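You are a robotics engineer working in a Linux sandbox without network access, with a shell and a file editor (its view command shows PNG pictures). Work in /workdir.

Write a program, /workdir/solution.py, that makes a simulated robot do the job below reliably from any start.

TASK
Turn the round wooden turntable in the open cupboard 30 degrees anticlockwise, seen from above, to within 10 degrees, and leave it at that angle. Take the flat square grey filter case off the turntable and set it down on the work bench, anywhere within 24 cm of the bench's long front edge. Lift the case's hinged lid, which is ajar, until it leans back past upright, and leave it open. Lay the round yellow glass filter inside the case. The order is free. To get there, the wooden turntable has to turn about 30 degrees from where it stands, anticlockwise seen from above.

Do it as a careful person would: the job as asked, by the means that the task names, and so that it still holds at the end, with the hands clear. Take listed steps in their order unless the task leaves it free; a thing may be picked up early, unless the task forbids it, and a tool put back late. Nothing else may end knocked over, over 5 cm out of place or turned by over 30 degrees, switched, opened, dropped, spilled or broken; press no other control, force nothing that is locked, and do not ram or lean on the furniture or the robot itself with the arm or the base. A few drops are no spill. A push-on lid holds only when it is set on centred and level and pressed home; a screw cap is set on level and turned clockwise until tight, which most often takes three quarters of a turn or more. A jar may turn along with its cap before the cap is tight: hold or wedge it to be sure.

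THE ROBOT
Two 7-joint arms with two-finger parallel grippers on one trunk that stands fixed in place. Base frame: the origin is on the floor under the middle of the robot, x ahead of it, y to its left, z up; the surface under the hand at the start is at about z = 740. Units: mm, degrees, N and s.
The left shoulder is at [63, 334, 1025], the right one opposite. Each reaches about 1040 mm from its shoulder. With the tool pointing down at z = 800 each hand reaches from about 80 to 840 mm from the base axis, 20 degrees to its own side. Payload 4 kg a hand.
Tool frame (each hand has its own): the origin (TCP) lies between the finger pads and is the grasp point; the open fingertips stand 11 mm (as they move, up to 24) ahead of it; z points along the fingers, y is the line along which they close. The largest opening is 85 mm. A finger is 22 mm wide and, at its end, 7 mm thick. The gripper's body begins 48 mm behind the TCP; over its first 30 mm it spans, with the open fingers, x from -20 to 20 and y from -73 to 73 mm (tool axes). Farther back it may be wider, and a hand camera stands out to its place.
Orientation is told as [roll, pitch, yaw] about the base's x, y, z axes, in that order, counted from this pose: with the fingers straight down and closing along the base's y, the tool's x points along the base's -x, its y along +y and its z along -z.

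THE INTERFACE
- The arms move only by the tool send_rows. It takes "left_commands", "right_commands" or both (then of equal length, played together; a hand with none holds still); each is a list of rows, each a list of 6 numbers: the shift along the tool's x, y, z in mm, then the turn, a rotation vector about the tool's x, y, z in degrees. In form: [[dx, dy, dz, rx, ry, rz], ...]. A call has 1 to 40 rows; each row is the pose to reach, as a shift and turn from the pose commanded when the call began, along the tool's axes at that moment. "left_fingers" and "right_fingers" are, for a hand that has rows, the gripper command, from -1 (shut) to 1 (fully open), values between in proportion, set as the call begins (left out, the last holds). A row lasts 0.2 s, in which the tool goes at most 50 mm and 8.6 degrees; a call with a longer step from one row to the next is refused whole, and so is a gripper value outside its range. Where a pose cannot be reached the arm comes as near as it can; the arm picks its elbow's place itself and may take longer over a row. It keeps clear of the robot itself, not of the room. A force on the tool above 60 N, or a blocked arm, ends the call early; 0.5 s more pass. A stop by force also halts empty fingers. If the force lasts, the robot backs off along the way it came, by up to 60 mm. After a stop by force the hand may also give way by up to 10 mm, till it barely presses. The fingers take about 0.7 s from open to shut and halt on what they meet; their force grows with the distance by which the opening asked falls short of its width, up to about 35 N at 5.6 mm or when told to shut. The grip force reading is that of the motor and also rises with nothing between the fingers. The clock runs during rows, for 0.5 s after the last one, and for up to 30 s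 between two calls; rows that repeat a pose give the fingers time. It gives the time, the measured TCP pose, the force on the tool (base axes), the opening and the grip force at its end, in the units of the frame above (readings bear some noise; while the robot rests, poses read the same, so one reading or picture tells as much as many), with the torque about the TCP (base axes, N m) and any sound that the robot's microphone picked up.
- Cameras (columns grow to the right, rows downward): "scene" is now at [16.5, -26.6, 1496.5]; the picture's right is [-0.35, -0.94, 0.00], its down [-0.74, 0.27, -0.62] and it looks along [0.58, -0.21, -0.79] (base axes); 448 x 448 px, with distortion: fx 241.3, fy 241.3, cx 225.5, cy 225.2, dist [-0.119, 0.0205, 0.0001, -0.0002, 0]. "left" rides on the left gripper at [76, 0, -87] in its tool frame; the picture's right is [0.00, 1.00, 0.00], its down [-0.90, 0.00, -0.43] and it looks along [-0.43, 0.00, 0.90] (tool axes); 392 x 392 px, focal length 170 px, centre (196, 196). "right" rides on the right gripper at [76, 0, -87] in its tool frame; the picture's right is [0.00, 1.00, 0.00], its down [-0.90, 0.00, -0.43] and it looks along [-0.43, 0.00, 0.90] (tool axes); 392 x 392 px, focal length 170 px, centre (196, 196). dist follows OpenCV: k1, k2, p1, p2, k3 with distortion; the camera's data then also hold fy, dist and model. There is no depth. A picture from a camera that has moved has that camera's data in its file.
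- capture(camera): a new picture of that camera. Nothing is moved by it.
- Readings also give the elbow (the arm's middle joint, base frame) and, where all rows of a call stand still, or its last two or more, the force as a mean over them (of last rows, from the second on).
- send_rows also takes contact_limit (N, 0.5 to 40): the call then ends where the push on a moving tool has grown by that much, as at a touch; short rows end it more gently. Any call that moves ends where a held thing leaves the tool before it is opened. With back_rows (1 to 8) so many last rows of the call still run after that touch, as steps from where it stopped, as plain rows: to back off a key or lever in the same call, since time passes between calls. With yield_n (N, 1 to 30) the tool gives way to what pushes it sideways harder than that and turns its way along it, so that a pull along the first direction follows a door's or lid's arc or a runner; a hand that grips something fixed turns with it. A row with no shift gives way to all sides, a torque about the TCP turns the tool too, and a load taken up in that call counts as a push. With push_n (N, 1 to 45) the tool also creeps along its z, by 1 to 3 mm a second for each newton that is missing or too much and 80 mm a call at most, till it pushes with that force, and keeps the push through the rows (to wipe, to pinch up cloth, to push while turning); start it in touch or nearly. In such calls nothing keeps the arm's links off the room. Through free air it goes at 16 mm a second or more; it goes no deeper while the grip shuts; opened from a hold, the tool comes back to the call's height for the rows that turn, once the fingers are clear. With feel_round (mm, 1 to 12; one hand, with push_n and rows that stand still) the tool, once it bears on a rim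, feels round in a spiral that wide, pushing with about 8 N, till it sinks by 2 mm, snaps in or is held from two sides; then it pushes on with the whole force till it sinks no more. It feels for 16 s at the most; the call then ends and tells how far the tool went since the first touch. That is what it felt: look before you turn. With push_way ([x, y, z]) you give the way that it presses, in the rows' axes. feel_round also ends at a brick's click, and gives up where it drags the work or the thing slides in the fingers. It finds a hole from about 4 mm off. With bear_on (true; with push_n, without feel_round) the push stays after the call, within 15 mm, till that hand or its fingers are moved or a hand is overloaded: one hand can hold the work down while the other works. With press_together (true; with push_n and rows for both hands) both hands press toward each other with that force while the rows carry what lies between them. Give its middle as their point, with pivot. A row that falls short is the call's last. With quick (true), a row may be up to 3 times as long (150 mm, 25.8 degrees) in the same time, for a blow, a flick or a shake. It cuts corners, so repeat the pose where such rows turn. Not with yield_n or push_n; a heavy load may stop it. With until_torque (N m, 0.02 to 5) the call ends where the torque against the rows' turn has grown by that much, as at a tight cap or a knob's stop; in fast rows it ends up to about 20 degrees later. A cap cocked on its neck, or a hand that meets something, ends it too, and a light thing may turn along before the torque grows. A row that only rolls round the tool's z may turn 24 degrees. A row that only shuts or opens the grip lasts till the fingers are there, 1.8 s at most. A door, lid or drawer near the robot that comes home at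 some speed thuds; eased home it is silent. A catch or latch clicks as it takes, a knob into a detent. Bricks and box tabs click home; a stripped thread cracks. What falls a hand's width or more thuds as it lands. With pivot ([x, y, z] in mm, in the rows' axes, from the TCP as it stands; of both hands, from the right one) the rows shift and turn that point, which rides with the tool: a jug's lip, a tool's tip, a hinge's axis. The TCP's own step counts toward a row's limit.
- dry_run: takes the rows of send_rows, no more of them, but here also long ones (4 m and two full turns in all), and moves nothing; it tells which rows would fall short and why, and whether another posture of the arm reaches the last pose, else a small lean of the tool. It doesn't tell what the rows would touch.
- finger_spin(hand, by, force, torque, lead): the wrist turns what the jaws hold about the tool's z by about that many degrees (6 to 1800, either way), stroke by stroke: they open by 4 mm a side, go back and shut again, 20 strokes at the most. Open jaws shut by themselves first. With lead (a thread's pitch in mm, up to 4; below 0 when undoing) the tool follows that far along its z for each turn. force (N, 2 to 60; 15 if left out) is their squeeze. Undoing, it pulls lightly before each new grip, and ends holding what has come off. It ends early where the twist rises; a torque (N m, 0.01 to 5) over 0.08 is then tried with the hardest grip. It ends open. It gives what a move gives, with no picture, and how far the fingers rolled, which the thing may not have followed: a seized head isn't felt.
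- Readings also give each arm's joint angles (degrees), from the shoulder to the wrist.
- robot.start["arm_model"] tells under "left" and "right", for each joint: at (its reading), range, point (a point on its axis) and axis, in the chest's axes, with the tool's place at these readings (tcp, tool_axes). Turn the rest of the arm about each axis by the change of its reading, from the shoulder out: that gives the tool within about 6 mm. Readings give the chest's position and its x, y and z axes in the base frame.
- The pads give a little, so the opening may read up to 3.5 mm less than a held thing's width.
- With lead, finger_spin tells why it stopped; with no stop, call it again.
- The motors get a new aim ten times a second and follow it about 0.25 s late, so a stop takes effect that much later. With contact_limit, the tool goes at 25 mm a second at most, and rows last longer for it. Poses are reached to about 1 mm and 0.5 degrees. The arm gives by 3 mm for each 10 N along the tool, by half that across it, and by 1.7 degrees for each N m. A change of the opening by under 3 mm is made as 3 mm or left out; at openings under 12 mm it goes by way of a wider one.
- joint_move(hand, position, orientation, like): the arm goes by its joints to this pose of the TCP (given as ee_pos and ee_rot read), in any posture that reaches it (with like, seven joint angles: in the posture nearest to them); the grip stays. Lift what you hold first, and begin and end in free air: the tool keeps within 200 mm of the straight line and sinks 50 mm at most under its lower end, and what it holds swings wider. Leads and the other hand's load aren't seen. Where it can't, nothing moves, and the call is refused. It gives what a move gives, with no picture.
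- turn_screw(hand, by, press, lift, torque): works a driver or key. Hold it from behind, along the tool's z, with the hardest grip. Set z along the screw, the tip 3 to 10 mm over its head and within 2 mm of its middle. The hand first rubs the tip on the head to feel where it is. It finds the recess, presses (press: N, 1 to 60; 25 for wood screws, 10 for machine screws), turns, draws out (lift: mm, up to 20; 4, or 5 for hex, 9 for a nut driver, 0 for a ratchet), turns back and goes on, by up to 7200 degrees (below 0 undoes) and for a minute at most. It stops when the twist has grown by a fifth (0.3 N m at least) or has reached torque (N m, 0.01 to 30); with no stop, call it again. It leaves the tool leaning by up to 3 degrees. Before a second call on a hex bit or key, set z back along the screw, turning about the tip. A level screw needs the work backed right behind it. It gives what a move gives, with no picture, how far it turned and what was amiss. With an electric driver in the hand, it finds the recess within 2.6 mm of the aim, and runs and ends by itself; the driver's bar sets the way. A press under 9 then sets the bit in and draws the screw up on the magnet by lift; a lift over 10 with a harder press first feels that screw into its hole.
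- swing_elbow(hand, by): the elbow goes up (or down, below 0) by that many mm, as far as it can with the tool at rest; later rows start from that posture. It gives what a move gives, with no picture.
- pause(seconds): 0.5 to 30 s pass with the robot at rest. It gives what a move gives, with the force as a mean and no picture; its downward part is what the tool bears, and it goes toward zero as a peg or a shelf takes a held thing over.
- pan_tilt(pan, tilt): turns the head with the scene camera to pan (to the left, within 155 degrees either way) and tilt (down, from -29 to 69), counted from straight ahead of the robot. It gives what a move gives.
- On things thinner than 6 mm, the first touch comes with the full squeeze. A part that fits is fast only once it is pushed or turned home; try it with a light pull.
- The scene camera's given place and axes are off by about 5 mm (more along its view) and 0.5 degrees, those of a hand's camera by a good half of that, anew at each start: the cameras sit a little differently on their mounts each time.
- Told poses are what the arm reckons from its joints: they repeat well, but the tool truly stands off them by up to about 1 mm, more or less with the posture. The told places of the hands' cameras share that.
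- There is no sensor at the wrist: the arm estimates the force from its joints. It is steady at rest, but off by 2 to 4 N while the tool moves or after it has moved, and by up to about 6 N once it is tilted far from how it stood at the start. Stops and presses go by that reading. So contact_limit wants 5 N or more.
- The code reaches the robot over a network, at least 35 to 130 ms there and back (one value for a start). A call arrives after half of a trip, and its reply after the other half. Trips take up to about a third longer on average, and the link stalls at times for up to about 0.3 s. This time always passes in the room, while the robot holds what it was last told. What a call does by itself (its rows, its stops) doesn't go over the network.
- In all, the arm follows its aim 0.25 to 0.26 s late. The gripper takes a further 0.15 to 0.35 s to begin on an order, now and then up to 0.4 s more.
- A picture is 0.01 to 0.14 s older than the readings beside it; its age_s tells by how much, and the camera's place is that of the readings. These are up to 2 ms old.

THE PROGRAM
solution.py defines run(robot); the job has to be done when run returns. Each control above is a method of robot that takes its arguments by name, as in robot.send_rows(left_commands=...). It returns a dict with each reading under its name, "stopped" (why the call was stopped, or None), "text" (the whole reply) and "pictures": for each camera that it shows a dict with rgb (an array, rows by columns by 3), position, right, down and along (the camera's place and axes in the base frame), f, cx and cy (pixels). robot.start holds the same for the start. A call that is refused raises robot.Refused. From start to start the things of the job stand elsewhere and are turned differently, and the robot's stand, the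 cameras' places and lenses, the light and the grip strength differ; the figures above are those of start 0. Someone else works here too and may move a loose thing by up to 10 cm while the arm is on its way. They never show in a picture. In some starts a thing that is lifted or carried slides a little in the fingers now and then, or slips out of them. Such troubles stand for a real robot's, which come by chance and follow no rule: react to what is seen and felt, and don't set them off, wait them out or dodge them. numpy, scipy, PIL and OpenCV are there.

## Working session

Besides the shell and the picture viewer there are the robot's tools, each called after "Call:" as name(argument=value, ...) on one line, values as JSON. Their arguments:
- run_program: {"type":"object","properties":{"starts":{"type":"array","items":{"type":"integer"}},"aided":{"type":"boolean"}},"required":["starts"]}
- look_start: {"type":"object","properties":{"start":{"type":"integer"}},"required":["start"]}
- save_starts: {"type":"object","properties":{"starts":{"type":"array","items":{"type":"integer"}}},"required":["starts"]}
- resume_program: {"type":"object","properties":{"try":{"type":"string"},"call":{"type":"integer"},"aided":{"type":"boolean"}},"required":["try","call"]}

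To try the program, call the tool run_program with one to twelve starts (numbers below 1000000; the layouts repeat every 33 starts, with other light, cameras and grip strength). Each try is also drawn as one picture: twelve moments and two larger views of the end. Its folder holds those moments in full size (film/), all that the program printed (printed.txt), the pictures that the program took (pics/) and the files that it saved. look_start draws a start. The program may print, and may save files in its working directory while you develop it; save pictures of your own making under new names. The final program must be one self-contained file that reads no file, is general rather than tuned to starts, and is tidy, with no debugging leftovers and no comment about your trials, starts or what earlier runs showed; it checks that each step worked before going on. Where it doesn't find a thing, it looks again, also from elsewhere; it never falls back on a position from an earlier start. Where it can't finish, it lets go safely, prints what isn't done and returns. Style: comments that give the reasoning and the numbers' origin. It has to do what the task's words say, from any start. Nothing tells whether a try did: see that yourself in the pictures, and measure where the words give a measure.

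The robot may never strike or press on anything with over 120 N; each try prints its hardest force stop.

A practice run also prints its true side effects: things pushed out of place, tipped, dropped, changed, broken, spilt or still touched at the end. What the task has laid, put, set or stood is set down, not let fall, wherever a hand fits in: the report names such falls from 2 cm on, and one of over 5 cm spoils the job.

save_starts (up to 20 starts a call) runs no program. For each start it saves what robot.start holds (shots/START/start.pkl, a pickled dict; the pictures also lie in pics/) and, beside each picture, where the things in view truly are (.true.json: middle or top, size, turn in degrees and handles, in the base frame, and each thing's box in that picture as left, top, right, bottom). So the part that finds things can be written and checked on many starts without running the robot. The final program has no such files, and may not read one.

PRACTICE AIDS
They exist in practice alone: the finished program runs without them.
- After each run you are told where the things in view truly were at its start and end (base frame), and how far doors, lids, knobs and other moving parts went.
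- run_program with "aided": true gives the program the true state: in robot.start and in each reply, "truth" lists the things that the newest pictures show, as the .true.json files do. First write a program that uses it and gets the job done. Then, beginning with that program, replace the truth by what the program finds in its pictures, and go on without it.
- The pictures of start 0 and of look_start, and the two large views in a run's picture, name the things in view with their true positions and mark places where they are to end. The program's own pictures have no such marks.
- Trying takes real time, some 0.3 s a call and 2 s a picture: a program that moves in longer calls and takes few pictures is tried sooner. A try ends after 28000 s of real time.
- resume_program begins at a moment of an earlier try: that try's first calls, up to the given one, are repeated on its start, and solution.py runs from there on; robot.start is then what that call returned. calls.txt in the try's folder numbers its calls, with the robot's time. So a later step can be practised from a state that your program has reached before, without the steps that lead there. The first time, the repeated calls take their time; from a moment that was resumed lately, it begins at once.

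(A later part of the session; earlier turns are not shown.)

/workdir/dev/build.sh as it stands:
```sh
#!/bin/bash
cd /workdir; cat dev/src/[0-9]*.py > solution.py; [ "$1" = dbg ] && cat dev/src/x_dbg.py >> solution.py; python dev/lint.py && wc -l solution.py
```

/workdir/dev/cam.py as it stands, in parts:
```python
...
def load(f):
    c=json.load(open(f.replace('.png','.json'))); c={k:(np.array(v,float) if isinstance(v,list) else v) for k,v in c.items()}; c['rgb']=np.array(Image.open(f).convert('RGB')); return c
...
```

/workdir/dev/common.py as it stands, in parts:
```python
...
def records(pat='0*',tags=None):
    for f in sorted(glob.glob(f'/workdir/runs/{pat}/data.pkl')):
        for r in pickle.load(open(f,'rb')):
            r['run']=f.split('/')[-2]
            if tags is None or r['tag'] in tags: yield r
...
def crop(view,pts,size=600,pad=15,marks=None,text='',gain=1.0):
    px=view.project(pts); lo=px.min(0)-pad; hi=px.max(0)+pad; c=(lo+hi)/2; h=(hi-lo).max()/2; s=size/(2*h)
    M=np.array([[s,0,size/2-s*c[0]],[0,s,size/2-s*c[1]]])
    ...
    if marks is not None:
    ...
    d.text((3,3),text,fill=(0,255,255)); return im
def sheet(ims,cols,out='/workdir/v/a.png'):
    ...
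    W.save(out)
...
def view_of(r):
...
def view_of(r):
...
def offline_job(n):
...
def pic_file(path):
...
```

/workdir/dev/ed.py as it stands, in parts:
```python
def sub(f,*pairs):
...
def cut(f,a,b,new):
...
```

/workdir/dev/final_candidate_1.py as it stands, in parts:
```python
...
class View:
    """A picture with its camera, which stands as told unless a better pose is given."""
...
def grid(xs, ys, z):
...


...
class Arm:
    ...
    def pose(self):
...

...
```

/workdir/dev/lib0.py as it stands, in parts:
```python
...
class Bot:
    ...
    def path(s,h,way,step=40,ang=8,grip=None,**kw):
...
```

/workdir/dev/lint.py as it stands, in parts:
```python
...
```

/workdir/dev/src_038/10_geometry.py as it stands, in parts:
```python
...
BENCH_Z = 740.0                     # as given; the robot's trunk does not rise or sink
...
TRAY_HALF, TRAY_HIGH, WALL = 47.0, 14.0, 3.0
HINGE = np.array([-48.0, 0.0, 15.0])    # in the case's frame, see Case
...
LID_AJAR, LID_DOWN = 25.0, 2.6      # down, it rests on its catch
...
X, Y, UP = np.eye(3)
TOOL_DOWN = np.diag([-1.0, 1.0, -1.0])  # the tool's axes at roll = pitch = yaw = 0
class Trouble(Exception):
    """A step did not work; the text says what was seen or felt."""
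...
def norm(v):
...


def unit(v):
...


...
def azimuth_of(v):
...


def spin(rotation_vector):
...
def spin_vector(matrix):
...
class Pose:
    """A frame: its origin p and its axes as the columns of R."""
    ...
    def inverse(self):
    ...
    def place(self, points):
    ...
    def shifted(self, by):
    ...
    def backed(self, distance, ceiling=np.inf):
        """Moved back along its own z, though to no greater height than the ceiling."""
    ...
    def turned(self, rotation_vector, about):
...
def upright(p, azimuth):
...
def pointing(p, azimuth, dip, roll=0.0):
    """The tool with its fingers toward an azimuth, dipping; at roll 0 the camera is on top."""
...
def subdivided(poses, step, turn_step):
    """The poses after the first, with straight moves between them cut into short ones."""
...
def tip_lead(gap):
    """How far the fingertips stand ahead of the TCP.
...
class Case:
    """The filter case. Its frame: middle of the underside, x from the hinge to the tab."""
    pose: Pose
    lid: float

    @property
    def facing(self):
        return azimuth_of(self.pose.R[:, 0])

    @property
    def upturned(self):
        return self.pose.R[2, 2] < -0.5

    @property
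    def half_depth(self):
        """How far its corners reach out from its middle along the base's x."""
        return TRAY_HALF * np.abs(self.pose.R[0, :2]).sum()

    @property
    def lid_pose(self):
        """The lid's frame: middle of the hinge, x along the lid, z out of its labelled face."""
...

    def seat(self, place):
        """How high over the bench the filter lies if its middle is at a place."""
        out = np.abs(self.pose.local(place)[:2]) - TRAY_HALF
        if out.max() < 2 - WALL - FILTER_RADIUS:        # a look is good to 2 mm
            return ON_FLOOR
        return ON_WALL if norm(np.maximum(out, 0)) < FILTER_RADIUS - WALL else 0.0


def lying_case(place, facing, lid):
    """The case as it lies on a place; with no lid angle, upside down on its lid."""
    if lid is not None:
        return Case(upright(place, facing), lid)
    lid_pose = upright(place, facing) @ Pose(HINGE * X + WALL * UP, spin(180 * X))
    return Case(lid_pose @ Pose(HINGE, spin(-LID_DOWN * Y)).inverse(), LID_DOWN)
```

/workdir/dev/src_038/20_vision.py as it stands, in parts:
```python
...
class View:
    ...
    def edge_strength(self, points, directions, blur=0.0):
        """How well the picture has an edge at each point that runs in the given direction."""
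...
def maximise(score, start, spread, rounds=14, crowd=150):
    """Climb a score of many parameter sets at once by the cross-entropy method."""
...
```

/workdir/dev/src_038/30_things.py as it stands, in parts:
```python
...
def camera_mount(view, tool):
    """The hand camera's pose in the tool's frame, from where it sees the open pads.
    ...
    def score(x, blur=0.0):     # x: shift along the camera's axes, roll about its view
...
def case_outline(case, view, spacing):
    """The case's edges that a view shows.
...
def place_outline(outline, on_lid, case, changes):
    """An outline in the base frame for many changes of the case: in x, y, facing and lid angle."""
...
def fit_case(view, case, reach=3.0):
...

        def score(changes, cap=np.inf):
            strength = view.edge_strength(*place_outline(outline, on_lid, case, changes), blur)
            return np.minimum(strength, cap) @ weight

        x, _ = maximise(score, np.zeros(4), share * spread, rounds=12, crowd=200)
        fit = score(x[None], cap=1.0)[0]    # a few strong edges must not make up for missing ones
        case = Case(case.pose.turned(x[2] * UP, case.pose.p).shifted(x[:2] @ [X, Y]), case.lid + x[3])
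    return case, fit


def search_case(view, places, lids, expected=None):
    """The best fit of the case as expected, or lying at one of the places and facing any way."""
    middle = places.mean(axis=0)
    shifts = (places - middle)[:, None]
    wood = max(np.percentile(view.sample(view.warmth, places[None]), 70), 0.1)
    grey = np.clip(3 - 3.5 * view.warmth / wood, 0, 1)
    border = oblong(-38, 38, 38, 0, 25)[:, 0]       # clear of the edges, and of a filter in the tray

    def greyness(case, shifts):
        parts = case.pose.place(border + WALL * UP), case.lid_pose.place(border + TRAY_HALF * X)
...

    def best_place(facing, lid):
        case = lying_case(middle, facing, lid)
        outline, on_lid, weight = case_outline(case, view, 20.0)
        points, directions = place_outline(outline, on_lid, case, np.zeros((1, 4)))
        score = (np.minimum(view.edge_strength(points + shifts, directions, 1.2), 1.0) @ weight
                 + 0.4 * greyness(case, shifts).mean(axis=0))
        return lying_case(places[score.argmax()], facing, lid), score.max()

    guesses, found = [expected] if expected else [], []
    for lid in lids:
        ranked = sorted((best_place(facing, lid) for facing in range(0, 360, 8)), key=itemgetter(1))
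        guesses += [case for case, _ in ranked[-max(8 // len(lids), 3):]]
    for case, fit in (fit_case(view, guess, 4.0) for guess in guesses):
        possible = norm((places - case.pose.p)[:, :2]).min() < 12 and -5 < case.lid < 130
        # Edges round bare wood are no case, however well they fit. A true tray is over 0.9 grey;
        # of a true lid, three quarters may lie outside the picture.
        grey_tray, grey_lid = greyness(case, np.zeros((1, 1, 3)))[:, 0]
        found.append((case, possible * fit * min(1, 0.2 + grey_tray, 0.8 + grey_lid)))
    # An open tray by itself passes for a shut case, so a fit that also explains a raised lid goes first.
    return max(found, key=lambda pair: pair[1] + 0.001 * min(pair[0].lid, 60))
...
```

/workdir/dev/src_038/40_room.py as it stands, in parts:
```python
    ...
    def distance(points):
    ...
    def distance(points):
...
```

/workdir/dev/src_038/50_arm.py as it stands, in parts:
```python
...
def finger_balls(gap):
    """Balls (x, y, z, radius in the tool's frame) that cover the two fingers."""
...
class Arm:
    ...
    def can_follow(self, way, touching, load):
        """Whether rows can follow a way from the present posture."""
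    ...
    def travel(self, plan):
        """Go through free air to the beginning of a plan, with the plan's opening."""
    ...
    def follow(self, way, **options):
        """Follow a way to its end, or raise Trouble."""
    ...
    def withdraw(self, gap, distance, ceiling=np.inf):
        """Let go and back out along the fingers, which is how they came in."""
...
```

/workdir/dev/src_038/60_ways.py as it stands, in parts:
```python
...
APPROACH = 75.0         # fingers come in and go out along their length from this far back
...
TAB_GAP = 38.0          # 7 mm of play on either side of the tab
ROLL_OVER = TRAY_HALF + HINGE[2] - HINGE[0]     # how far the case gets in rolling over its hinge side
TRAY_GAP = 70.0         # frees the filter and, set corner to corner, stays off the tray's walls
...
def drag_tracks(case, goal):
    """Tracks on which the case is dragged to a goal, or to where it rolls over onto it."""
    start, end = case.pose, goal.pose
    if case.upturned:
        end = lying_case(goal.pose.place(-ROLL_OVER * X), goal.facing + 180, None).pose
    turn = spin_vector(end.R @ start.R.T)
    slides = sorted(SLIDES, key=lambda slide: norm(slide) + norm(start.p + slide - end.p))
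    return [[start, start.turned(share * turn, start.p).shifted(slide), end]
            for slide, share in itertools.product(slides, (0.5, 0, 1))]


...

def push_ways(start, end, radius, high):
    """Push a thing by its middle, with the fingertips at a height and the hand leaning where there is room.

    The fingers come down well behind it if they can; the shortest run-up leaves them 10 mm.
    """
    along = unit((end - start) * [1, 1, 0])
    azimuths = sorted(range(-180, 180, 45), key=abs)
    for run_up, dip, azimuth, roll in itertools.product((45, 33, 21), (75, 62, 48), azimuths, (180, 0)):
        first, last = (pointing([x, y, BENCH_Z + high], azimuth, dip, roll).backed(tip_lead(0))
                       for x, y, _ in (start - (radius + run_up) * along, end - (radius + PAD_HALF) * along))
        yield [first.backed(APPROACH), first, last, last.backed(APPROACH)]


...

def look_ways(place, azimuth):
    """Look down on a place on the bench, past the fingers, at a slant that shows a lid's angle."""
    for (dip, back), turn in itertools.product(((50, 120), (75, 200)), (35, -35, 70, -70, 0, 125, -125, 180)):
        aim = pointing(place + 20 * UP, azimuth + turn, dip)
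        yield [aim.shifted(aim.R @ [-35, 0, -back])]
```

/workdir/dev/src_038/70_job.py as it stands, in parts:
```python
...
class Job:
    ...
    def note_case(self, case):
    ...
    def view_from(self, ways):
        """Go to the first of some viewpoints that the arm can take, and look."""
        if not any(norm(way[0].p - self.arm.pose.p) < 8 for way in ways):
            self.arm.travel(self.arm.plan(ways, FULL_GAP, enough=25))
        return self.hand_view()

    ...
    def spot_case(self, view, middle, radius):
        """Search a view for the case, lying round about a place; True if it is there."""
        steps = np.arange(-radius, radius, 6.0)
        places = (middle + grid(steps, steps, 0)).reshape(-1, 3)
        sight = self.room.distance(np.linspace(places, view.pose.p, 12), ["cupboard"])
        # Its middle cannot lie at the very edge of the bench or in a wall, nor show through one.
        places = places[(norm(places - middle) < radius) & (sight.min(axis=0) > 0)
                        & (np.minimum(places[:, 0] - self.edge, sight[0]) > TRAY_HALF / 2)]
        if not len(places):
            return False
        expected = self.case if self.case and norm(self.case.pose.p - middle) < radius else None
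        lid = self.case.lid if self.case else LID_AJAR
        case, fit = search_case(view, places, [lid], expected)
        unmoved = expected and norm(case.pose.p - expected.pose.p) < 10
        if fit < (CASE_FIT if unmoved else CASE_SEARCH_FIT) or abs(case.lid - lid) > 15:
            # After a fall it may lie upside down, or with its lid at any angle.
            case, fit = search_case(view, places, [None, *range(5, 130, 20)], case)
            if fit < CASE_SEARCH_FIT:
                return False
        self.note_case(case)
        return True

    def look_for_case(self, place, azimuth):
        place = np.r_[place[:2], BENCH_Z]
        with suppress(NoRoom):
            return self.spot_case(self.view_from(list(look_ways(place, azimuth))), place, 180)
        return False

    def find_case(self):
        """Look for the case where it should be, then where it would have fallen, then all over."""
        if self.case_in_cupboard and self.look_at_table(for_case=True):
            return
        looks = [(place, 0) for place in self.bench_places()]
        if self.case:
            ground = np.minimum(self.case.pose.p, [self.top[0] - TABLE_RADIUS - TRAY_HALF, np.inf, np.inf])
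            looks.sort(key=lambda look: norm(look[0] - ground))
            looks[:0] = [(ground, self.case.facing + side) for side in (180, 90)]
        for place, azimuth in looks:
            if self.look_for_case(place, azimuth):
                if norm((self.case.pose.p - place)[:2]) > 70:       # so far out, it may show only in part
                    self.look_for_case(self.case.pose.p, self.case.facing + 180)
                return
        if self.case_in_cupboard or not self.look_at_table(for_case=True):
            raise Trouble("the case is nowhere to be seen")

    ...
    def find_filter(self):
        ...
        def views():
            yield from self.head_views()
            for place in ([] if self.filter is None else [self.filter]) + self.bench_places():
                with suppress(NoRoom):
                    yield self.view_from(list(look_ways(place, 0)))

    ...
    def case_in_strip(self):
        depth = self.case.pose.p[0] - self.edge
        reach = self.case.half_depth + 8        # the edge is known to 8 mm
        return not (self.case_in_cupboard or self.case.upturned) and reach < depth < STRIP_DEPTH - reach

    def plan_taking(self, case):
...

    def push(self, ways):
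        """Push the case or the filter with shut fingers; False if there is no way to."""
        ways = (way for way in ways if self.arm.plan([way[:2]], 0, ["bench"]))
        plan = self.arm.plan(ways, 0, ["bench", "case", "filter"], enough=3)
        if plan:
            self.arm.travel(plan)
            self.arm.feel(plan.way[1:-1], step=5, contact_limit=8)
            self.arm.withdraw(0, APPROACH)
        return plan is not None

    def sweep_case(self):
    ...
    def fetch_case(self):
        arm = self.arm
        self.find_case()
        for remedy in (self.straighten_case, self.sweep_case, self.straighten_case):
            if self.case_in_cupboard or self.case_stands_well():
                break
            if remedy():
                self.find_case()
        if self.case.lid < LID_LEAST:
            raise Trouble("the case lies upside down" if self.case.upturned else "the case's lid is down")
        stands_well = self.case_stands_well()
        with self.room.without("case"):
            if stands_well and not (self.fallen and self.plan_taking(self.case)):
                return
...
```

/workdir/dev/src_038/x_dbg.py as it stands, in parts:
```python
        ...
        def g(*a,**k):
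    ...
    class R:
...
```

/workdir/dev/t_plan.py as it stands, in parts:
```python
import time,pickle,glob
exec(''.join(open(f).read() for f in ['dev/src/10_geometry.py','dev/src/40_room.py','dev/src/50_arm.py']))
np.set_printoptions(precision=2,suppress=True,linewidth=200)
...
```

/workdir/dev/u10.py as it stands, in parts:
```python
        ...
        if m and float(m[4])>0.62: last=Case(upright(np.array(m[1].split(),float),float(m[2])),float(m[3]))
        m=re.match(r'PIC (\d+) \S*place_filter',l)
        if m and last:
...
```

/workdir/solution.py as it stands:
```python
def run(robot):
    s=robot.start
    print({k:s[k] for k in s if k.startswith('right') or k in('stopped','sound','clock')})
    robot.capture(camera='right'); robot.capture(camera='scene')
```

```bash
cd /workdir && cp dev/final_candidate_1.py solution.py && grep -n "lying_case" dev/src/*.py && python - <<'E'
import sys; sys.path.insert(0,'dev')
from ed import *
sub('10_geometry.py',
('''    @property
    def half_depth(self):''','''    @property
    def on_edge(self):
        return abs(self.pose.R[2, 2]) < 0.5

    @property
    def half_depth(self):'''),
('''    def seat(self, place):''','''    def put(self, place, azimuth):
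        """Moved from the origin to a place, and turned there about the vertical."""
        return Case(upright(place, azimuth) @ self.pose, self.lid)

    def seat(self, place):'''))
cut('10_geometry.py','def lying_case',None,'''def level_case(lid):
    return Case(upright([0, 0, 0], 0), lid)


# How the case can come to rest after a fall, each at the origin: level with its lid at any angle,
# on its lid, or on one of its four sides. The front one it shares with the tab, which tilts it a little.
UPTURNED = Case(Pose(HINGE * X + WALL * UP, spin(180 * X)) @ level_case(LID_DOWN).lid_pose.inverse(), LID_DOWN)
RESTS = [*map(level_case, range(5, 130, 20)), UPTURNED,
         *(Case(Pose(TRAY_HALF * UP, spin(turn)), lid)
           for turn, lid in ((90 * X, LID_AJAR), (-90 * X, LID_AJAR), (85 * Y, LID_AJAR), (-90 * Y, LID_DOWN)))]


''')
sub('30_things.py',
('def search_case(view, places, lids, expected=None):','def search_case(view, places, rests, expected=None):'),
('as expected, or lying at one','as expected, or resting at one'),
('''    def best_place(facing, lid):
        case = lying_case(middle, facing, lid)''','''    def best_place(facing, rest):
        case = rest.put(middle, facing)'''),
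('return lying_case(places[score.argmax()], facing, lid), score.max()','return rest.put(places[score.argmax()], facing), score.max()'),
('''    for lid in lids:
        ranked = sorted((best_place(facing, lid) for''','''    for rest in rests:
        ranked = sorted((best_place(facing, rest) for'''),
('8 // len(lids)','8 // len(rests)'))
sub('60_ways.py',('lying_case(goal.pose.place(-ROLL_OVER * X), goal.facing + 180, None).pose','UPTURNED.put(goal.pose.place(-ROLL_OVER * X), goal.facing + 180).pose'))
sub('70_job.py',('search_case(view, places, [lid], expected)','search_case(view, places, [level_case(lid)], expected)'),
('''            # After a fall it may lie upside down, or with its lid at any angle.
            case, fit = search_case(view, places, [None, *range(5, 130, 20)], case)''','''            case, fit = search_case(view, places, RESTS, case)'''))
E
tail -5 dev/src_038/10_geometry.py | cat -A | tail -4
cat > dev/v1.py <<'E'
import sys; sys.path.insert(0,'dev')
from common import *
import json
def run_views(run):
    d=f'runs/{run}/pics/'; p0=pic_file(d+'004_right'); v=View(p0)
    told=Pose(np.array([76.,0,-87]),spin(spin_vector(np.column_stack([[0,1,0],[-.9,0,-.43],[-.43,0,.9]]))))
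    st=pickle.load(open('shots/0/start.pkl','rb')); told=Pose(np.array(st['right_ee_pos']),TOOL_DOWN).inverse()@View(st['pictures']['right']).pose
    m,f=camera_mount(v,v.pose@told.inverse())
    def get(n):
        p=pic_file(d+n+'_right'); return View(p,View(p).pose@told.inverse()@m)
    return get
def places_for(view,radius=180):
    a=view.pose; tool_z=a.R@np.array([0,-.43,.9])
    # the aim: where the picture's middle meets the bench
    d=a.R@unit([0,-.2,1]); middle=a.p+d*(BENCH_Z-a.p[2])/d[2]
    steps=np.arange(-radius,radius,6.0); P=(middle+grid(steps,steps,0)).reshape(-1,3)
    return P[(norm(P-middle)<radius)&(P[:,0]>215)&(P[:,0]<745)]
def show(view,case,fit,text=''):
    o,l,w=case_outline(case,view,3.5); pts=place_outline(o,l,case,np.zeros((1,4)))[0][0]
    return crop(view,pts,390,25,pts,f'{text} {fit:.2f} {case.pose.p.round()} l{case.lid:.0f} z{case.pose.R[2].round(1)}')
if __name__=='__main__':
    get=run_views(sys.argv[1]); ims=[]
    for n in sys.argv[2].split(','):
        v=get(n); t=time.time(); c,f=search_case(v,places_for(v),RESTS); print(n,round(f,2),c.pose.p,c.pose.R[2],c.pose.R[:,2],round(c.lid),round(time.time()-t)); ims.append(show(v,c,f,n))
    sheet(ims,4)
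E
python dev/v1.py 038_start181 053,056,061,066,071,077,084,087
```

```text
dev/src/10_geometry.py:192:def lying_case(place, facing, lid):
dev/src/30_things.py:111:        case = lying_case(middle, facing, lid)
dev/src/30_things.py:116:        return lying_case(places[score.argmax()], facing, lid), score.max()
dev/src/60_ways.py:92:        end = lying_case(goal.pose.place(-ROLL_OVER * X), goal.facing + 180, None).pose
    lid_pose = upright(place, facing) @ Pose(HINGE * X + WALL * UP, spin(180 * X))$
    return Case(lid_pose @ Pose(HINGE, spin(-LID_DOWN * Y)).inverse(), LID_DOWN)$
$
$
053 0.57 [ 393.75 -249.26  787.  ] [1. 0. 0.] [-0.69 -0.72  0.  ] 1 29
056 0.34 [ 388.4  -251.57  787.  ] [ 0. -1.  0.] [0.56 0.83 0.  ] 31 28
061 0.25 [ 434.88 -187.6   740.  ] [0. 0. 1.] [0. 0. 1.] 73 27
066 0.78 [ 382.7  -256.53  787.  ] [-1.    0.    0.09] [-0.71 -0.7   0.09] 15 24
071 0.26 [361.14 -35.6  787.  ] [ 0. -1.  0.] [-0.41 -0.91  0.  ] 27 22
077 0.36 [229.59 -57.89 787.  ] [-1.    0.    0.09] [-1.    0.01  0.09] 26 25
084 0.37 [463.33  14.32 740.  ] [0. 0. 1.] [0. 0. 1.] 98 24
087 0.67 [216.54 153.65 787.  ] [-1.    0.    0.09] [-1.    0.    0.09] 18 21
```

View /workdir/v/a.png

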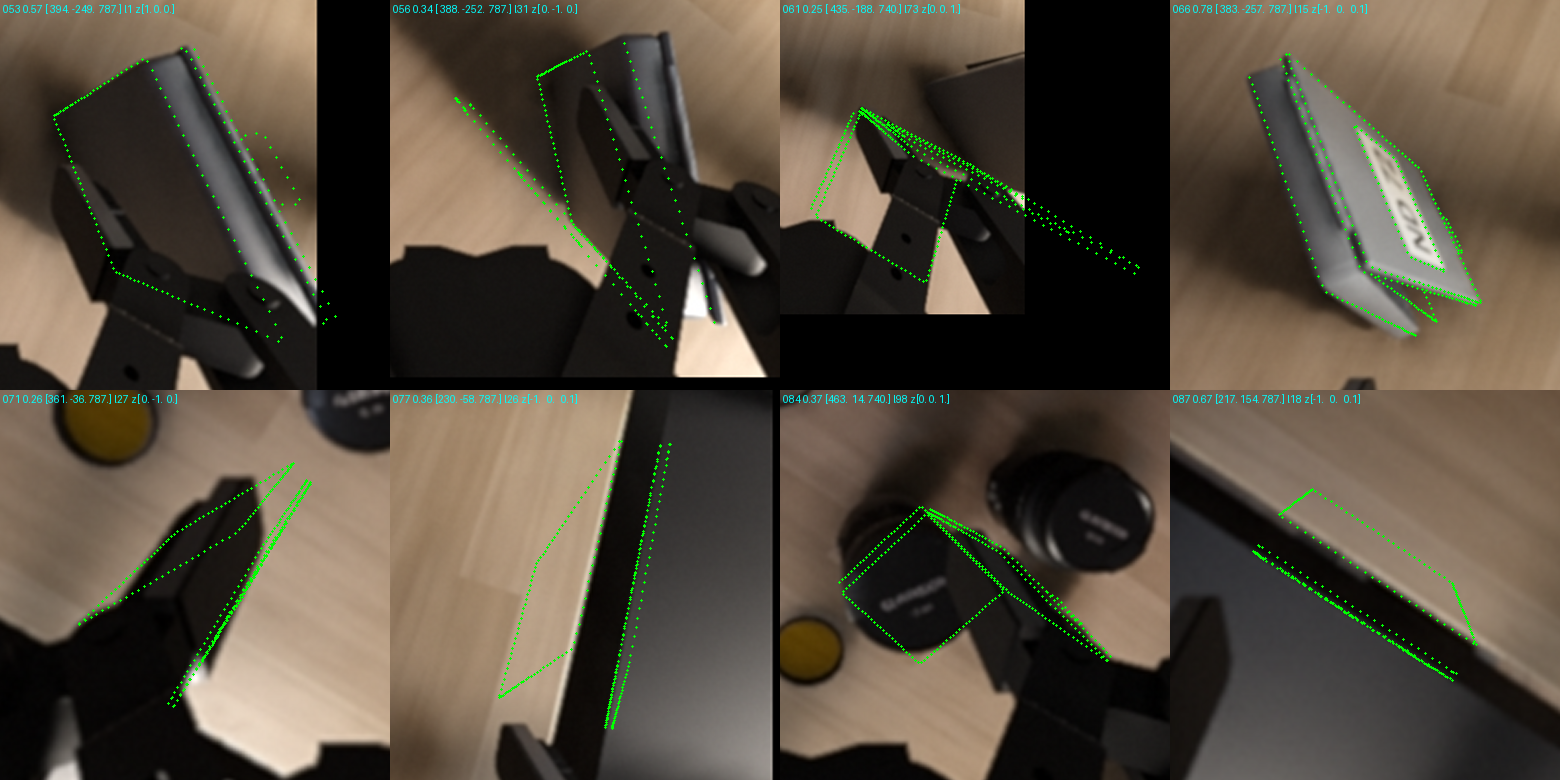

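```bash
cd /workdir && cat > dev/v2.py <<'E'
import sys; sys.path.insert(0,'dev')
from v1 import *
def parts(view,case):
    o,l,w=case_outline(case,view,3.5); s=np.minimum(view.edge_strength(*place_outline(o,l,case,np.zeros((1,4))))[0],1)
    a=np.abs(o[:,1,0])>.5
    return s@w, s[a]@w[a]/(w[a].sum()+1e-9), s[~a]@w[~a]/(w[~a].sum()+1e-9)
if __name__=='__main__':
  if sys.argv[1]=='false':
    for run,ns in (('038_start181','053,056,061,066,071,077,084,087,091,095,100,103,108,113,119,125,132,135,138,142,147,150,154'),('038_start176','051,057,060,066,069,073,076')):
        get=run_views(run)
        for n in ns.split(','):
            v=get(n); P=places_for(v)
            if len(P)<50: continue
            c,f=search_case(v,P,RESTS[-4:]); print(run[-3:],n,round(f,2),np.array(parts(v,c)),c.pose.p.round(),c.pose.R[2].round(),c.pose.R[:2,2],round(c.lid),'camz',round(v.pose.p[2]),flush=True)
  else:
    import re
    rows=[]
    for d in sorted(glob.glob('runs/03[0-7]*/log.txt')):
        run=d.split('/')[1]; R=list(records(run)); k=None; last={}
        for line in open(d):
            m=re.match(r'PIC (\d+)',line)
            if m: k=int(m[1])
            m=re.search(r'(search_case|fit_case) Case\(\[(.*?)\] f(\S+) l(\S+)\) (\S+)',line)
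            if m: last[k]=m
        for k,m in last.items():
            p=np.array(m[2].split(),float); f=float(m[5])
            if f<.4 or p[2] not in(740,983): continue
            v=view_of(R[k]); c=Case(upright(p,float(m[3])),float(m[4])); a=parts(v,c)
            rows.append((run,k,m[1],f,*np.round(a,2),round(v.pose.p[2]),round(a[0]-min(a[1:]),2)))
    rows.sort(key=lambda r:-r[-1]); print(len(rows))
    for r in rows[:12]: print(*r)
    print('high views'); print(sorted(r[3] for r in rows if r[2]=='search_case' and 1030<r[7]<1065))
    print('low views'); print(np.percentile([r[3] for r in rows if r[2]=='search_case' and r[7]<960],[0,5,25,50,75]))
E
export OMP_NUM_THREADS=1 OPENBLAS_NUM_THREADS=1; python dev/v2.py false > /tmp/f.txt & python dev/v2.py true; wait; cat /tmp/f.txt
```

```text
417
032_start23 14 search_case 0.47 0.49 -0.16 0.8 1047 0.65
030_start15 8 search_case 0.46 0.46 -0.19 0.64 949 0.64
030_start32 7 search_case 0.41 0.4 -0.09 0.54 942 0.49
032_start23 22 search_case 0.58 0.5 0.01 0.73 1226 0.49
032_start23 23 search_case 0.59 0.59 0.72 0.1 943 0.49
030_start32 11 search_case 0.46 0.44 -0.01 0.72 1045 0.45
032_start23 35 search_case 0.57 0.49 0.13 0.65 1226 0.36
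032_start23 19 search_case 0.57 0.47 0.14 0.62 1225 0.33
032_start23 30 search_case 0.45 0.41 0.1 0.62 1047 0.31
033_start146 2 search_case 0.8 0.79 0.52 0.85 1183 0.27
030_start15 11 search_case 0.47 0.42 0.17 0.6 1051 0.26
032_start23 37 search_case 0.57 0.48 0.22 0.6 1226 0.26
high views
[0.45, 0.46, 0.47, 0.47, 0.49, 0.51, 0.76, 0.78, 0.78, 0.8, 0.88]
low views
[0.41 0.64 0.72 0.76 0.79]
181 053 0.57 [0.57 0.28 0.66] [ 394. -249.  787.] [1. 0. 0.] [-0.69 -0.72] 1 camz 945
181 056 0.34 [0.37 0.39 0.22] [ 388. -252.  787.] [ 0. -1.  0.] [0.56 0.83] 31 camz 946
181 061 0.26 [0.27 0.22 0.39] [ 412. -236.  787.] [ 0. -1.  0.] [1.   0.09] 28 camz 945
181 066 0.78 [0.78 0.73 0.81] [ 383. -257.  787.] [-1.  0.  0.] [-0.71 -0.7 ] 15 camz 946
181 071 0.26 [0.34 0.32 0.36] [361. -36. 787.] [ 0. -1.  0.] [-0.41 -0.91] 27 camz 1047
181 077 0.36 [0.47 0.31 0.56] [230. -58. 787.] [-1.  0.  0.] [-1.    0.01] 26 camz 946
181 084 0.29 [0.33 0.29 0.39] [363. 214. 787.] [ 0. -1.  0.] [-0.4  -0.92] 30 camz 1047
181 087 0.67 [0.69 0.28 0.76] [217. 154. 787.] [-1.  0.  0.] [-1.  0.] 18 camz 1047
181 100 0.61 [0.62 0.35 0.71] [ 385. -256.  787.] [1. 0. 0.] [-0.71 -0.7 ] 1 camz 946
181 103 0.37 [0.36 0.42 0.07] [ 369. -265.  787.] [ 0. -1.  0.] [0.57 0.82] 39 camz 946
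181 108 0.26 [0.27 0.21 0.39] [ 411. -237.  787.] [ 0. -1.  0.] [1.   0.09] 28 camz 946
181 113 0.62 [0.76 0.78 0.69] [ 338. -271.  787.] [0. 1. 0.] [ 0.13 -0.99] 3 camz 946
181 119 0.25 [0.34 0.33 0.37] [362. -36. 787.] [ 0. -1.  0.] [-0.41 -0.91] 27 camz 1047
181 125 0.37 [0.47 0.3  0.56] [230. -55. 787.] [-1.  0.  0.] [-1.    0.01] 26 camz 946
181 132 0.32 [0.32 0.46 0.25] [488.  18. 787.] [-1.  0.  0.] [ 0.8 -0.6] 19 camz 1047
181 135 0.68 [0.69 0.27 0.77] [217. 154. 787.] [-1.  0.  0.] [-1.  0.] 17 camz 1047
181 147 0.27 [0.28 0.17 0.32] [ 527. -136.  787.] [1. 0. 0.] [-0.99 -0.11] 0 camz 946
181 150 0.34 [0.43 0.49 0.3 ] [ 376. -254.  787.] [ 0. -1.  0.] [-0.09 -1.  ] 15 camz 946
181 154 0.32 [0.36 0.46 0.21] [ 445. -204.  787.] [ 0. -1.  0.] [-0.48 -0.87] 28 camz 945
176 051 0.31 [0.27 0.36 0.22] [739. -26. 787.] [0. 1. 0.] [ 0.94 -0.35] 22 camz 949
176 057 0.4 [0.48 0.52 0.43] [ 489. -491.  787.] [ 0. -1.  0.] [ 0.76 -0.65] 31 camz 1053
176 060 0.5 [0.5  0.47 0.54] [ 487. -245.  787.] [ 0. -1.  0.] [ 0.75 -0.66] 34 camz 1053
176 066 0.24 [0.28 0.29 0.24] [ 230. -160.  787.] [ 0. -1.  0.] [-1.   -0.07] 38 camz 949
176 069 0.29 [0.47 0.24 0.57] [227. -40. 787.] [-1.  0.  0.] [-1.    0.01] 25 camz 949
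176 073 0.26 [ 0.42  0.7  -0.06] [642. 195. 787.] [ 0. -1.  0.] [ 0.93 -0.37] 22 camz 949
176 076 0.66 [ 0.65  0.8  -0.15] [215. 209. 787.] [ 0. -1.  0.] [-1. -0.] -1 camz 1053
```

```bash
cd /workdir && python - <<'E'
import sys; sys.path.insert(0,'dev')
from ed import *
sub('30_things.py',
('''        def score(changes, cap=np.inf):
            strength = view.edge_strength(*place_outline(outline, on_lid, case, changes), blur)
            return np.minimum(strength, cap) @ weight

        x, _ = maximise(score, np.zeros(4), share * spread, rounds=12, crowd=200)
        fit = score(x[None], cap=1.0)[0]    # a few strong edges must not make up for missing ones
        case = Case(case.pose.turned(x[2] * UP, case.pose.p).shifted(x[:2] @ [X, Y]), case.lid + x[3])
    return case, fit
''','''        def strength(changes):
            return view.edge_strength(*place_outline(outline, on_lid, case, changes), blur)

        x, _ = maximise(lambda x: strength(x) @ weight, np.zeros(4), share * spread, rounds=12, crowd=200)
        case = Case(case.pose.turned(x[2] * UP, case.pose.p).shifted(x[:2] @ [X, Y]), case.lid + x[3])
    # A few strong edges must not make up for missing ones, nor those that run one way for those
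    # across them: of a true case, either kind fits to within 0.25 as well as the whole.
    shown, lengthwise = np.minimum(strength(np.zeros((1, 4)))[0], 1), outline[:, 1, 1] == 0
    weaker = min(np.average(shown, weights=kind * weight + 1e-9) for kind in (lengthwise, ~lengthwise))
    return case, min(shown @ weight, weaker + 0.25)
'''))
sub('60_ways.py',
('''ROLL_OVER =''','''FORK_GAP = 60.0         # 13 mm of play on either side of the ajar case, near its hinge
ROLL_OVER ='''),
('''def push_ways(''','''def leaning_ways(case):
    """Straddle the top of a case that stands on edge, and lean it over onto its underside.

    A squeeze would shut the lid, so the fingers stay open: one tips the case and the other lets
    it down as far as the arm can follow. After 70 degrees that one is 7 mm over the bench.
    """
    out, foot = unit(case.pose.R[:, 2] * [1, 1, 0]), np.r_[case.pose.place(-25 * X)[:2], BENCH_Z]
    for angle, roll in itertools.product((70, 55, 40), (90, -90)):
        fork = pointing(foot + 20 * out + (2 * TRAY_HALF - 9) * UP, azimuth_of(out), 100, roll)
        swing = arc(fork, np.cross(out, UP), foot, angle)
        yield [fork.shifted(APPROACH * UP), fork, *swing, swing[-1].backed(APPROACH)]


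def push_ways('''),
('''def look_ways(place, azimuth):
    """Look down on a place on the bench, past the fingers, at a slant that shows a lid's angle."""
    for (dip, back), turn in itertools.product(((50, 120), (75, 200)), (35, -35, 70, -70, 0, 125, -125, 180)):
''','''def look_ways(place, azimuth, close=False):
    """Look down on a place on the bench, past the fingers.

    A close look slants enough to show a lid's angle. From high up more is in view, and the hand
    stays above whatever has not been seen yet.
    """
    slants = sorted([(50, 120), (75, 200)], reverse=not close)
    for (dip, back), turn in itertools.product(slants, (35, -35, 70, -70, 0, 125, -125, 180)):
'''))
sub('70_job.py',
('''        if not any(norm(way[0].p - self.arm.pose.p) < 8 for way in ways):
            self.arm.travel(self.arm.plan(ways, FULL_GAP, enough=25))
''','''        plan = self.arm.plan(ways, FULL_GAP, enough=25)
        if not (plan and norm(plan.way[0].p - self.arm.pose.p) < 8):
            self.arm.travel(plan)
'''),
('def look_for_case(self, place, azimuth):','def look_for_case(self, place, azimuth, close):'),
('self.view_from(list(look_ways(place, azimuth)))','self.view_from(look_ways(place, azimuth, close))'),
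('self.view_from(list(look_ways(place, 0)))','self.view_from(look_ways(place, 0))'),
('looks = [(place, 0) for','looks = [(place, 0, False) for'),
('''            looks[:0] = [(ground, self.case.facing + side) for side in (180, 90)]
        for place, azimuth in looks:
            if self.look_for_case(place, azimuth):
                if norm((self.case.pose.p - place)[:2]) > 70:       # so far out, it may show only in part
                    self.look_for_case(self.case.pose.p, self.case.facing + 180)
''','''            looks[:0] = [(ground, self.case.facing + 180, not self.fallen),
                         (ground, self.case.facing + 90, self.fallen)]
        for place, azimuth, close in looks:
            if self.look_for_case(place, azimuth, close):
                if not close or norm((self.case.pose.p - place)[:2]) > 70:  # it showed small, or only in part
                    self.look_for_case(self.case.pose.p, self.case.facing + 180, close=True)
'''),
('''        return not (self.case_in_cupboard or self.case.upturned) and reach < depth < STRIP_DEPTH - reach
''','''        astray = self.case_in_cupboard or self.case.upturned or self.case.on_edge
        return not astray and reach < depth < STRIP_DEPTH - reach
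'''),
('''    def push(self, ways):
        """Push the case or the filter with shut fingers; False if there is no way to."""
        ways = (way for way in ways if self.arm.plan([way[:2]], 0, ["bench"]))
        plan = self.arm.plan(ways, 0, ["bench", "case", "filter"], enough=3)
''','''    def push(self, ways, gap=0):
        """Push the case or the filter without gripping it; False if there is no way to."""
        ways = (way for way in ways if self.arm.plan([way[:2]], gap, ["bench"]))
        plan = self.arm.plan(ways, gap, ["bench", "case", "filter"], enough=3)
'''),
('''            self.arm.withdraw(0, APPROACH)
        return plan is not None
''','''            self.arm.withdraw(gap, APPROACH)
        return plan is not None

    def lay_case_flat(self):
        """Lean a case that stands on edge over, unless that would put it off the bench."""
        pose, out = self.case.pose, self.case.pose.R[:, 2]
        place = np.r_[pose.backed(TRAY_HALF).p[:2], BENCH_Z]
        if place[0] > self.edge + TRAY_HALF / 2 and self.push(leaning_ways(self.case), FORK_GAP):
            facing = azimuth_of(spin(90 * np.cross(out, UP)) @ pose.R[:, 0])
            self.note_case(level_case(self.case.lid).put(place, facing))
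            self.find_case()
        if self.case.on_edge:
            raise Trouble("the case stands on edge")
'''),
('''        self.find_case()
        for remedy in''','''        self.find_case()
        if self.case.on_edge:
            self.lay_case_flat()
        for remedy in'''))
E
dev/build.sh
cat > dev/v3.py <<'E'
import sys; sys.path.insert(0,'dev')
from common import *
j=offline_job(16)
for place in ([340,-270],[460,-290],[600,-230],[680,-150]):
  for k,rest in enumerate(RESTS[-4:-1:2]):
    row=[]
    for az in range(0,360,30):
        c=rest.put([*place,740],az-azimuth_of(rest.pose.R[:,2])); j.note_case(c)
        ways=(w for w in leaning_ways(c) if j.arm.plan([w[:2]],FORK_GAP,['bench']))
        p=j.arm.plan(ways,FORK_GAP,['bench','case','filter'],enough=3)
        row.append('  -' if p is None else '%3d'%round(norm(spin_vector(p.way[-1].R@p.way[0].R.T))))
    print(place,k,*row,flush=True)
E
python dev/v3.py
```

```text
ATTR? pop
ATTR? get
1725 solution.py
[340, -270] 0   -   -   -  70  40  40   -   -   -  40   -   -
[340, -270] 1   -   -   -   -   -   -   -   -   -   -   -   -
[460, -290] 0   -   -  70   -   -   -  40  40  55  40  70   -
[460, -290] 1   -   -   -   -   -   -   -   -   -   -   -   -
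[600, -230] 0  40  55  40   -   -   -   -   -  40  40  40  70
[600, -230] 1   -   -   -   -   -   -   -   -   -   -   -   -
[680, -150] 0   -   -   -   -   -   -   -   -   -   -  40   -
[680, -150] 1   -   -   -   -   -   -   -   -   -   -   -   -
```

```bash
cd /workdir && cat > dev/v4.py <<'E'
import sys; sys.path.insert(0,'dev')
from common import *
j=offline_job(16); kin=j.arm.kinematics
print(kin.low,kin.high)
for k,rest in enumerate(RESTS[-4:]):
    c=rest.put([340,-270,740],90-azimuth_of(rest.pose.R[:,2])); j.note_case(c); w=next(leaning_ways(c))
    B=np.r_[finger_balls(FORK_GAP),HAND_BALLS[:4]]
    print(k,j.room.distance(w[1].place(B[:,:3]),['case'])-B[:,3])
for place in ([340,-270],[460,-290],[600,-230]):
  for az in range(0,360,45):
    rest=RESTS[-4]; c=rest.put([*place,740],az-azimuth_of(rest.pose.R[:,2])); j.note_case(c); w=list(leaning_ways(c))[-1]
    out=[]
    for pose in (w[0],w[1],w[-2],w[-1]):
        d={n:(j.room.distance(pose.place(HAND_BALLS[:,:3]),[n])-HAND_BALLS[:,3]).min() for n in j.room}; n=min(d,key=d.get)
        p=j.arm.plan([[pose]],FORK_GAP,['bench','case']); out.append(f'{n[:4]} {d[n]:.0f} {"ok%.0f"%p.spare if p else "NO"}')
    print(place,az,*out,sep=' | ')
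E
python dev/v4.py
```

```text
[-175. -126. -175.    2. -175. -117. -175.] [175. 126. 175. 145. 175. 117. 175.]
0 [ 8.03 15.88  0.86  8.82 36.78 37.01 36.96 66.53]
1 [ 8.03 15.88  0.86  8.82 36.78 37.01 36.96 69.88]
2 [ 5.79 27.08 -0.16  7.88 36.53 48.8  36.35 66.29]
3 [17.81 24.75  0.86  8.82 36.22 40.38 30.17 60.17]
[340, -270] | 0 | case 102 ok43 | case 37 ok33 | robo -24 NO | robo -22 NO
[340, -270] | 45 | case 102 ok46 | case 37 ok36 | case 43 NO | robo 46 NO
[340, -270] | 90 | case 102 ok38 | case 37 ok28 | case 43 ok22 | cupb 84 ok34
[340, -270] | 135 | case 102 ok23 | case 37 ok9 | case 43 ok43 | cupb 39 ok39
[340, -270] | 180 | case 102 ok6 | case 37 NO | case 43 ok43 | case 118 ok58
[340, -270] | 225 | case 102 ok3 | case 37 NO | case 43 ok43 | clut 51 ok51
[340, -270] | 270 | case 102 ok15 | case 37 ok0 | case 43 ok31 | clut 89 ok47
[340, -270] | 315 | case 102 ok30 | case 37 ok21 | case 43 NO | robo 79 NO
[460, -290] | 0 | case 102 ok85 | case 37 ok37 | case 43 NO | robo 76 NO
[460, -290] | 45 | case 102 ok58 | case 37 ok37 | case 43 ok15 | case 118 ok18
[460, -290] | 90 | case 102 ok79 | case 37 ok37 | cupb 9 ok9 | cupb -21 NO
[460, -290] | 135 | case 102 ok52 | case 37 ok37 | cupb -13 NO | cupb -51 NO
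[460, -290] | 180 | case 102 ok35 | case 37 ok28 | case 43 ok43 | cupb 22 ok22
[460, -290] | 225 | case 102 ok34 | case 37 ok26 | case 43 ok43 | clut 90 ok46
[460, -290] | 270 | case 102 ok51 | case 37 ok37 | case 43 ok43 | clut 44 ok44
[460, -290] | 315 | case 102 ok72 | case 37 ok37 | case 43 ok10 | clut 96 ok16
[600, -230] | 0 | cupb 37 ok37 | case 37 ok37 | case 43 ok30 | clut 97 ok27
[600, -230] | 45 | cupb 42 ok42 | case 37 ok37 | case 43 ok43 | cupb 87 ok54
[600, -230] | 90 | turn 60 ok59 | case 37 ok37 | cupb -30 NO | cupb -59 NO
[600, -230] | 135 | turn 94 ok69 | case 37 ok37 | cupb -52 NO | cupb -68 NO
[600, -230] | 180 | case 102 ok66 | case 37 ok37 | turn -33 NO | turn -26 NO
[600, -230] | 225 | case 102 ok87 | case 37 ok37 | turn 7 ok7 | cupb -17 NO
[600, -230] | 270 | turn 80 ok80 | case 37 ok37 | case 43 ok43 | clut 39 ok39
[600, -230] | 315 | turn 59 ok59 | case 37 ok37 | case 43 ok43 | clut 44 ok44
```

```bash
cd /workdir && python - <<'E'
import sys; sys.path.insert(0,'dev')
from ed import *
cut('60_ways.py','def leaning_ways','def push_ways','''def leaning_ways(case):
    """Straddle the top of a case that stands on edge, and lean it over onto its underside.

    A squeeze would shut the lid, so the fingers stay open: one tips the case and the other lets
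    it down, to 7 mm over the bench in a swing of 70 degrees. Where the hand cannot lean so far,
    it goes the rest of the way level, which at this radius is about 1 mm for each degree.
    """
    out, foot = unit(case.pose.R[:, 2] * [1, 1, 0]), np.r_[case.pose.place(-25 * X)[:2], BENCH_Z]
    between_tips = foot + HINGE[2] * out + (2 * TRAY_HALF - 25) * UP
    for (dip, angle), roll in itertools.product(((100, 70), (90, 45), (90, 20), (70, 10), (110, 0)), (90, -90)):
        fork = pointing(between_tips, azimuth_of(out), dip, roll).backed(tip_lead(FORK_GAP))
        swing = arc(fork, np.cross(out, UP), foot, angle)
        end = swing[-1].shifted((angle - 70) * out)
        yield [fork.shifted(APPROACH * UP), fork, *swing, end, end.backed(APPROACH)]


''')
sub('70_job.py',('''        ways = (way for way in ways if self.arm.plan([way[:2]], gap, ["bench"]))
''','''        if not gap:     # shut fingers have to come down clear of both
            ways = (way for way in ways if self.arm.plan([way[:2]], 0, ["bench"]))
'''))
E
dev/build.sh; python dev/v3.py
```

```text
ATTR? pop
ATTR? get
1729 solution.py
[340, -270] 0   -   -   -  70  20  20  45  45  20  45  70   -
[340, -270] 1   -   -   -  70  20  20  45  45  20  70  70   -
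[460, -290] 0   -  20  70  20   -  20  20  20  45  20  70  20
[460, -290] 1   -  20  70  20   -   -  20  20  45  20  70  20
[600, -230] 0  20  20  20   -   -   -   -   -  20  20  20  70
[600, -230] 1  20  20  70   -   -   -   -   -  20  20  20  45
[680, -150] 0   -   -   -   -   -   -   -   -   -  20  20  20
[680, -150] 1  10  10  45   -   -   -   -   -   -   -  20  10
```

```bash
cd /workdir && python - <<'E'
import sys; sys.path.insert(0,'dev')
from ed import *
sub('60_ways.py',('''    for (dip, angle), roll in itertools.product(((100, 70), (90, 45), (90, 20), (70, 10), (110, 0)), (90, -90)):
''','''    swings = [(100, 70), (90, 45), (90, 20), *((dip, 0) for dip in (90, 100, 70, 120))]
    for (dip, angle), roll in itertools.product(swings, (90, -90)):
'''))
E
dev/build.sh; python dev/v3.py
```

```text
ATTR? pop
ATTR? get
1730 solution.py
[340, -270] 0   0   0   0  70  20  20  45  45   0  45   0   0
[340, -270] 1   0   0   0  70  20  20  45  45  20  70  70   0
[460, -290] 0   0  20  70  20   0  20  20  20  45  20  70   0
[460, -290] 1   0   0  70  20   0   0  20  20  45  20  70  20
[600, -230] 0  20  20  20   0   0   0   0   0  20  20  20  70
[600, -230] 1  20  20  70   0   0   0   0   0  20  20  20  45
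[680, -150] 0   -   -   -   -   -   -   -   0   0  20  20  20
[680, -150] 1   0   0  45   0   -   -   -   -   -   0  20   0
```

```bash
cd /workdir && cat > dev/src/x_edge.py <<'E'

_run2 = run
def run(robot):
    rng=np.random.default_rng(int(np.asarray(robot.start['pictures']['scene']['rgb']).sum())); S={}
    take,lower=Job.take_case,Arm.lower
    def take2(j,grasp): S['g']=grasp; return take(j,grasp)
    def lower2(a,pose):
        if 'x' in S: return lower(a,pose)
        S['x']=1; g=S['g']; c=a.pose@g.inverse()
        tip=90*np.sign(g.p[1])*X if abs(g.R[1,1])>.7 else -90*Y
        for yaw,dx in itertools.product(rng.permutation([0,30,-30,60,-60]),(90,40,140,0)):
            goal=upright([c.p[0]+dx,c.p[1]-30,BENCH_Z],azimuth_of(c.R[:,0])+yaw)@Pose(TRAY_HALF*UP,spin(tip))
            way=[p@g for p in subdivided([c,c.shifted(60*UP),goal.shifted(40*UP),goal.shifted(12*UP)],20,10)]
            if a.can_follow(way+[goal@g,(goal@g).backed(110)],['bench'],NO_LOAD): break
        else:
            print('NO INJECTION'); return lower(a,pose)
        a.follow(way); lower(a,goal@g); a.withdraw(12,35); print('INJECT',goal.p,goal.R[:,2],goal.R[2]); raise Trouble('stood on edge')
    Job.take_case,Arm.lower=take2,lower2
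    _run2(robot)
E
dev/build.sh dbg; cat dev/src/x_edge.py >> solution.py
```

```text
ATTR? pop
ATTR? get
1786 solution.py
```

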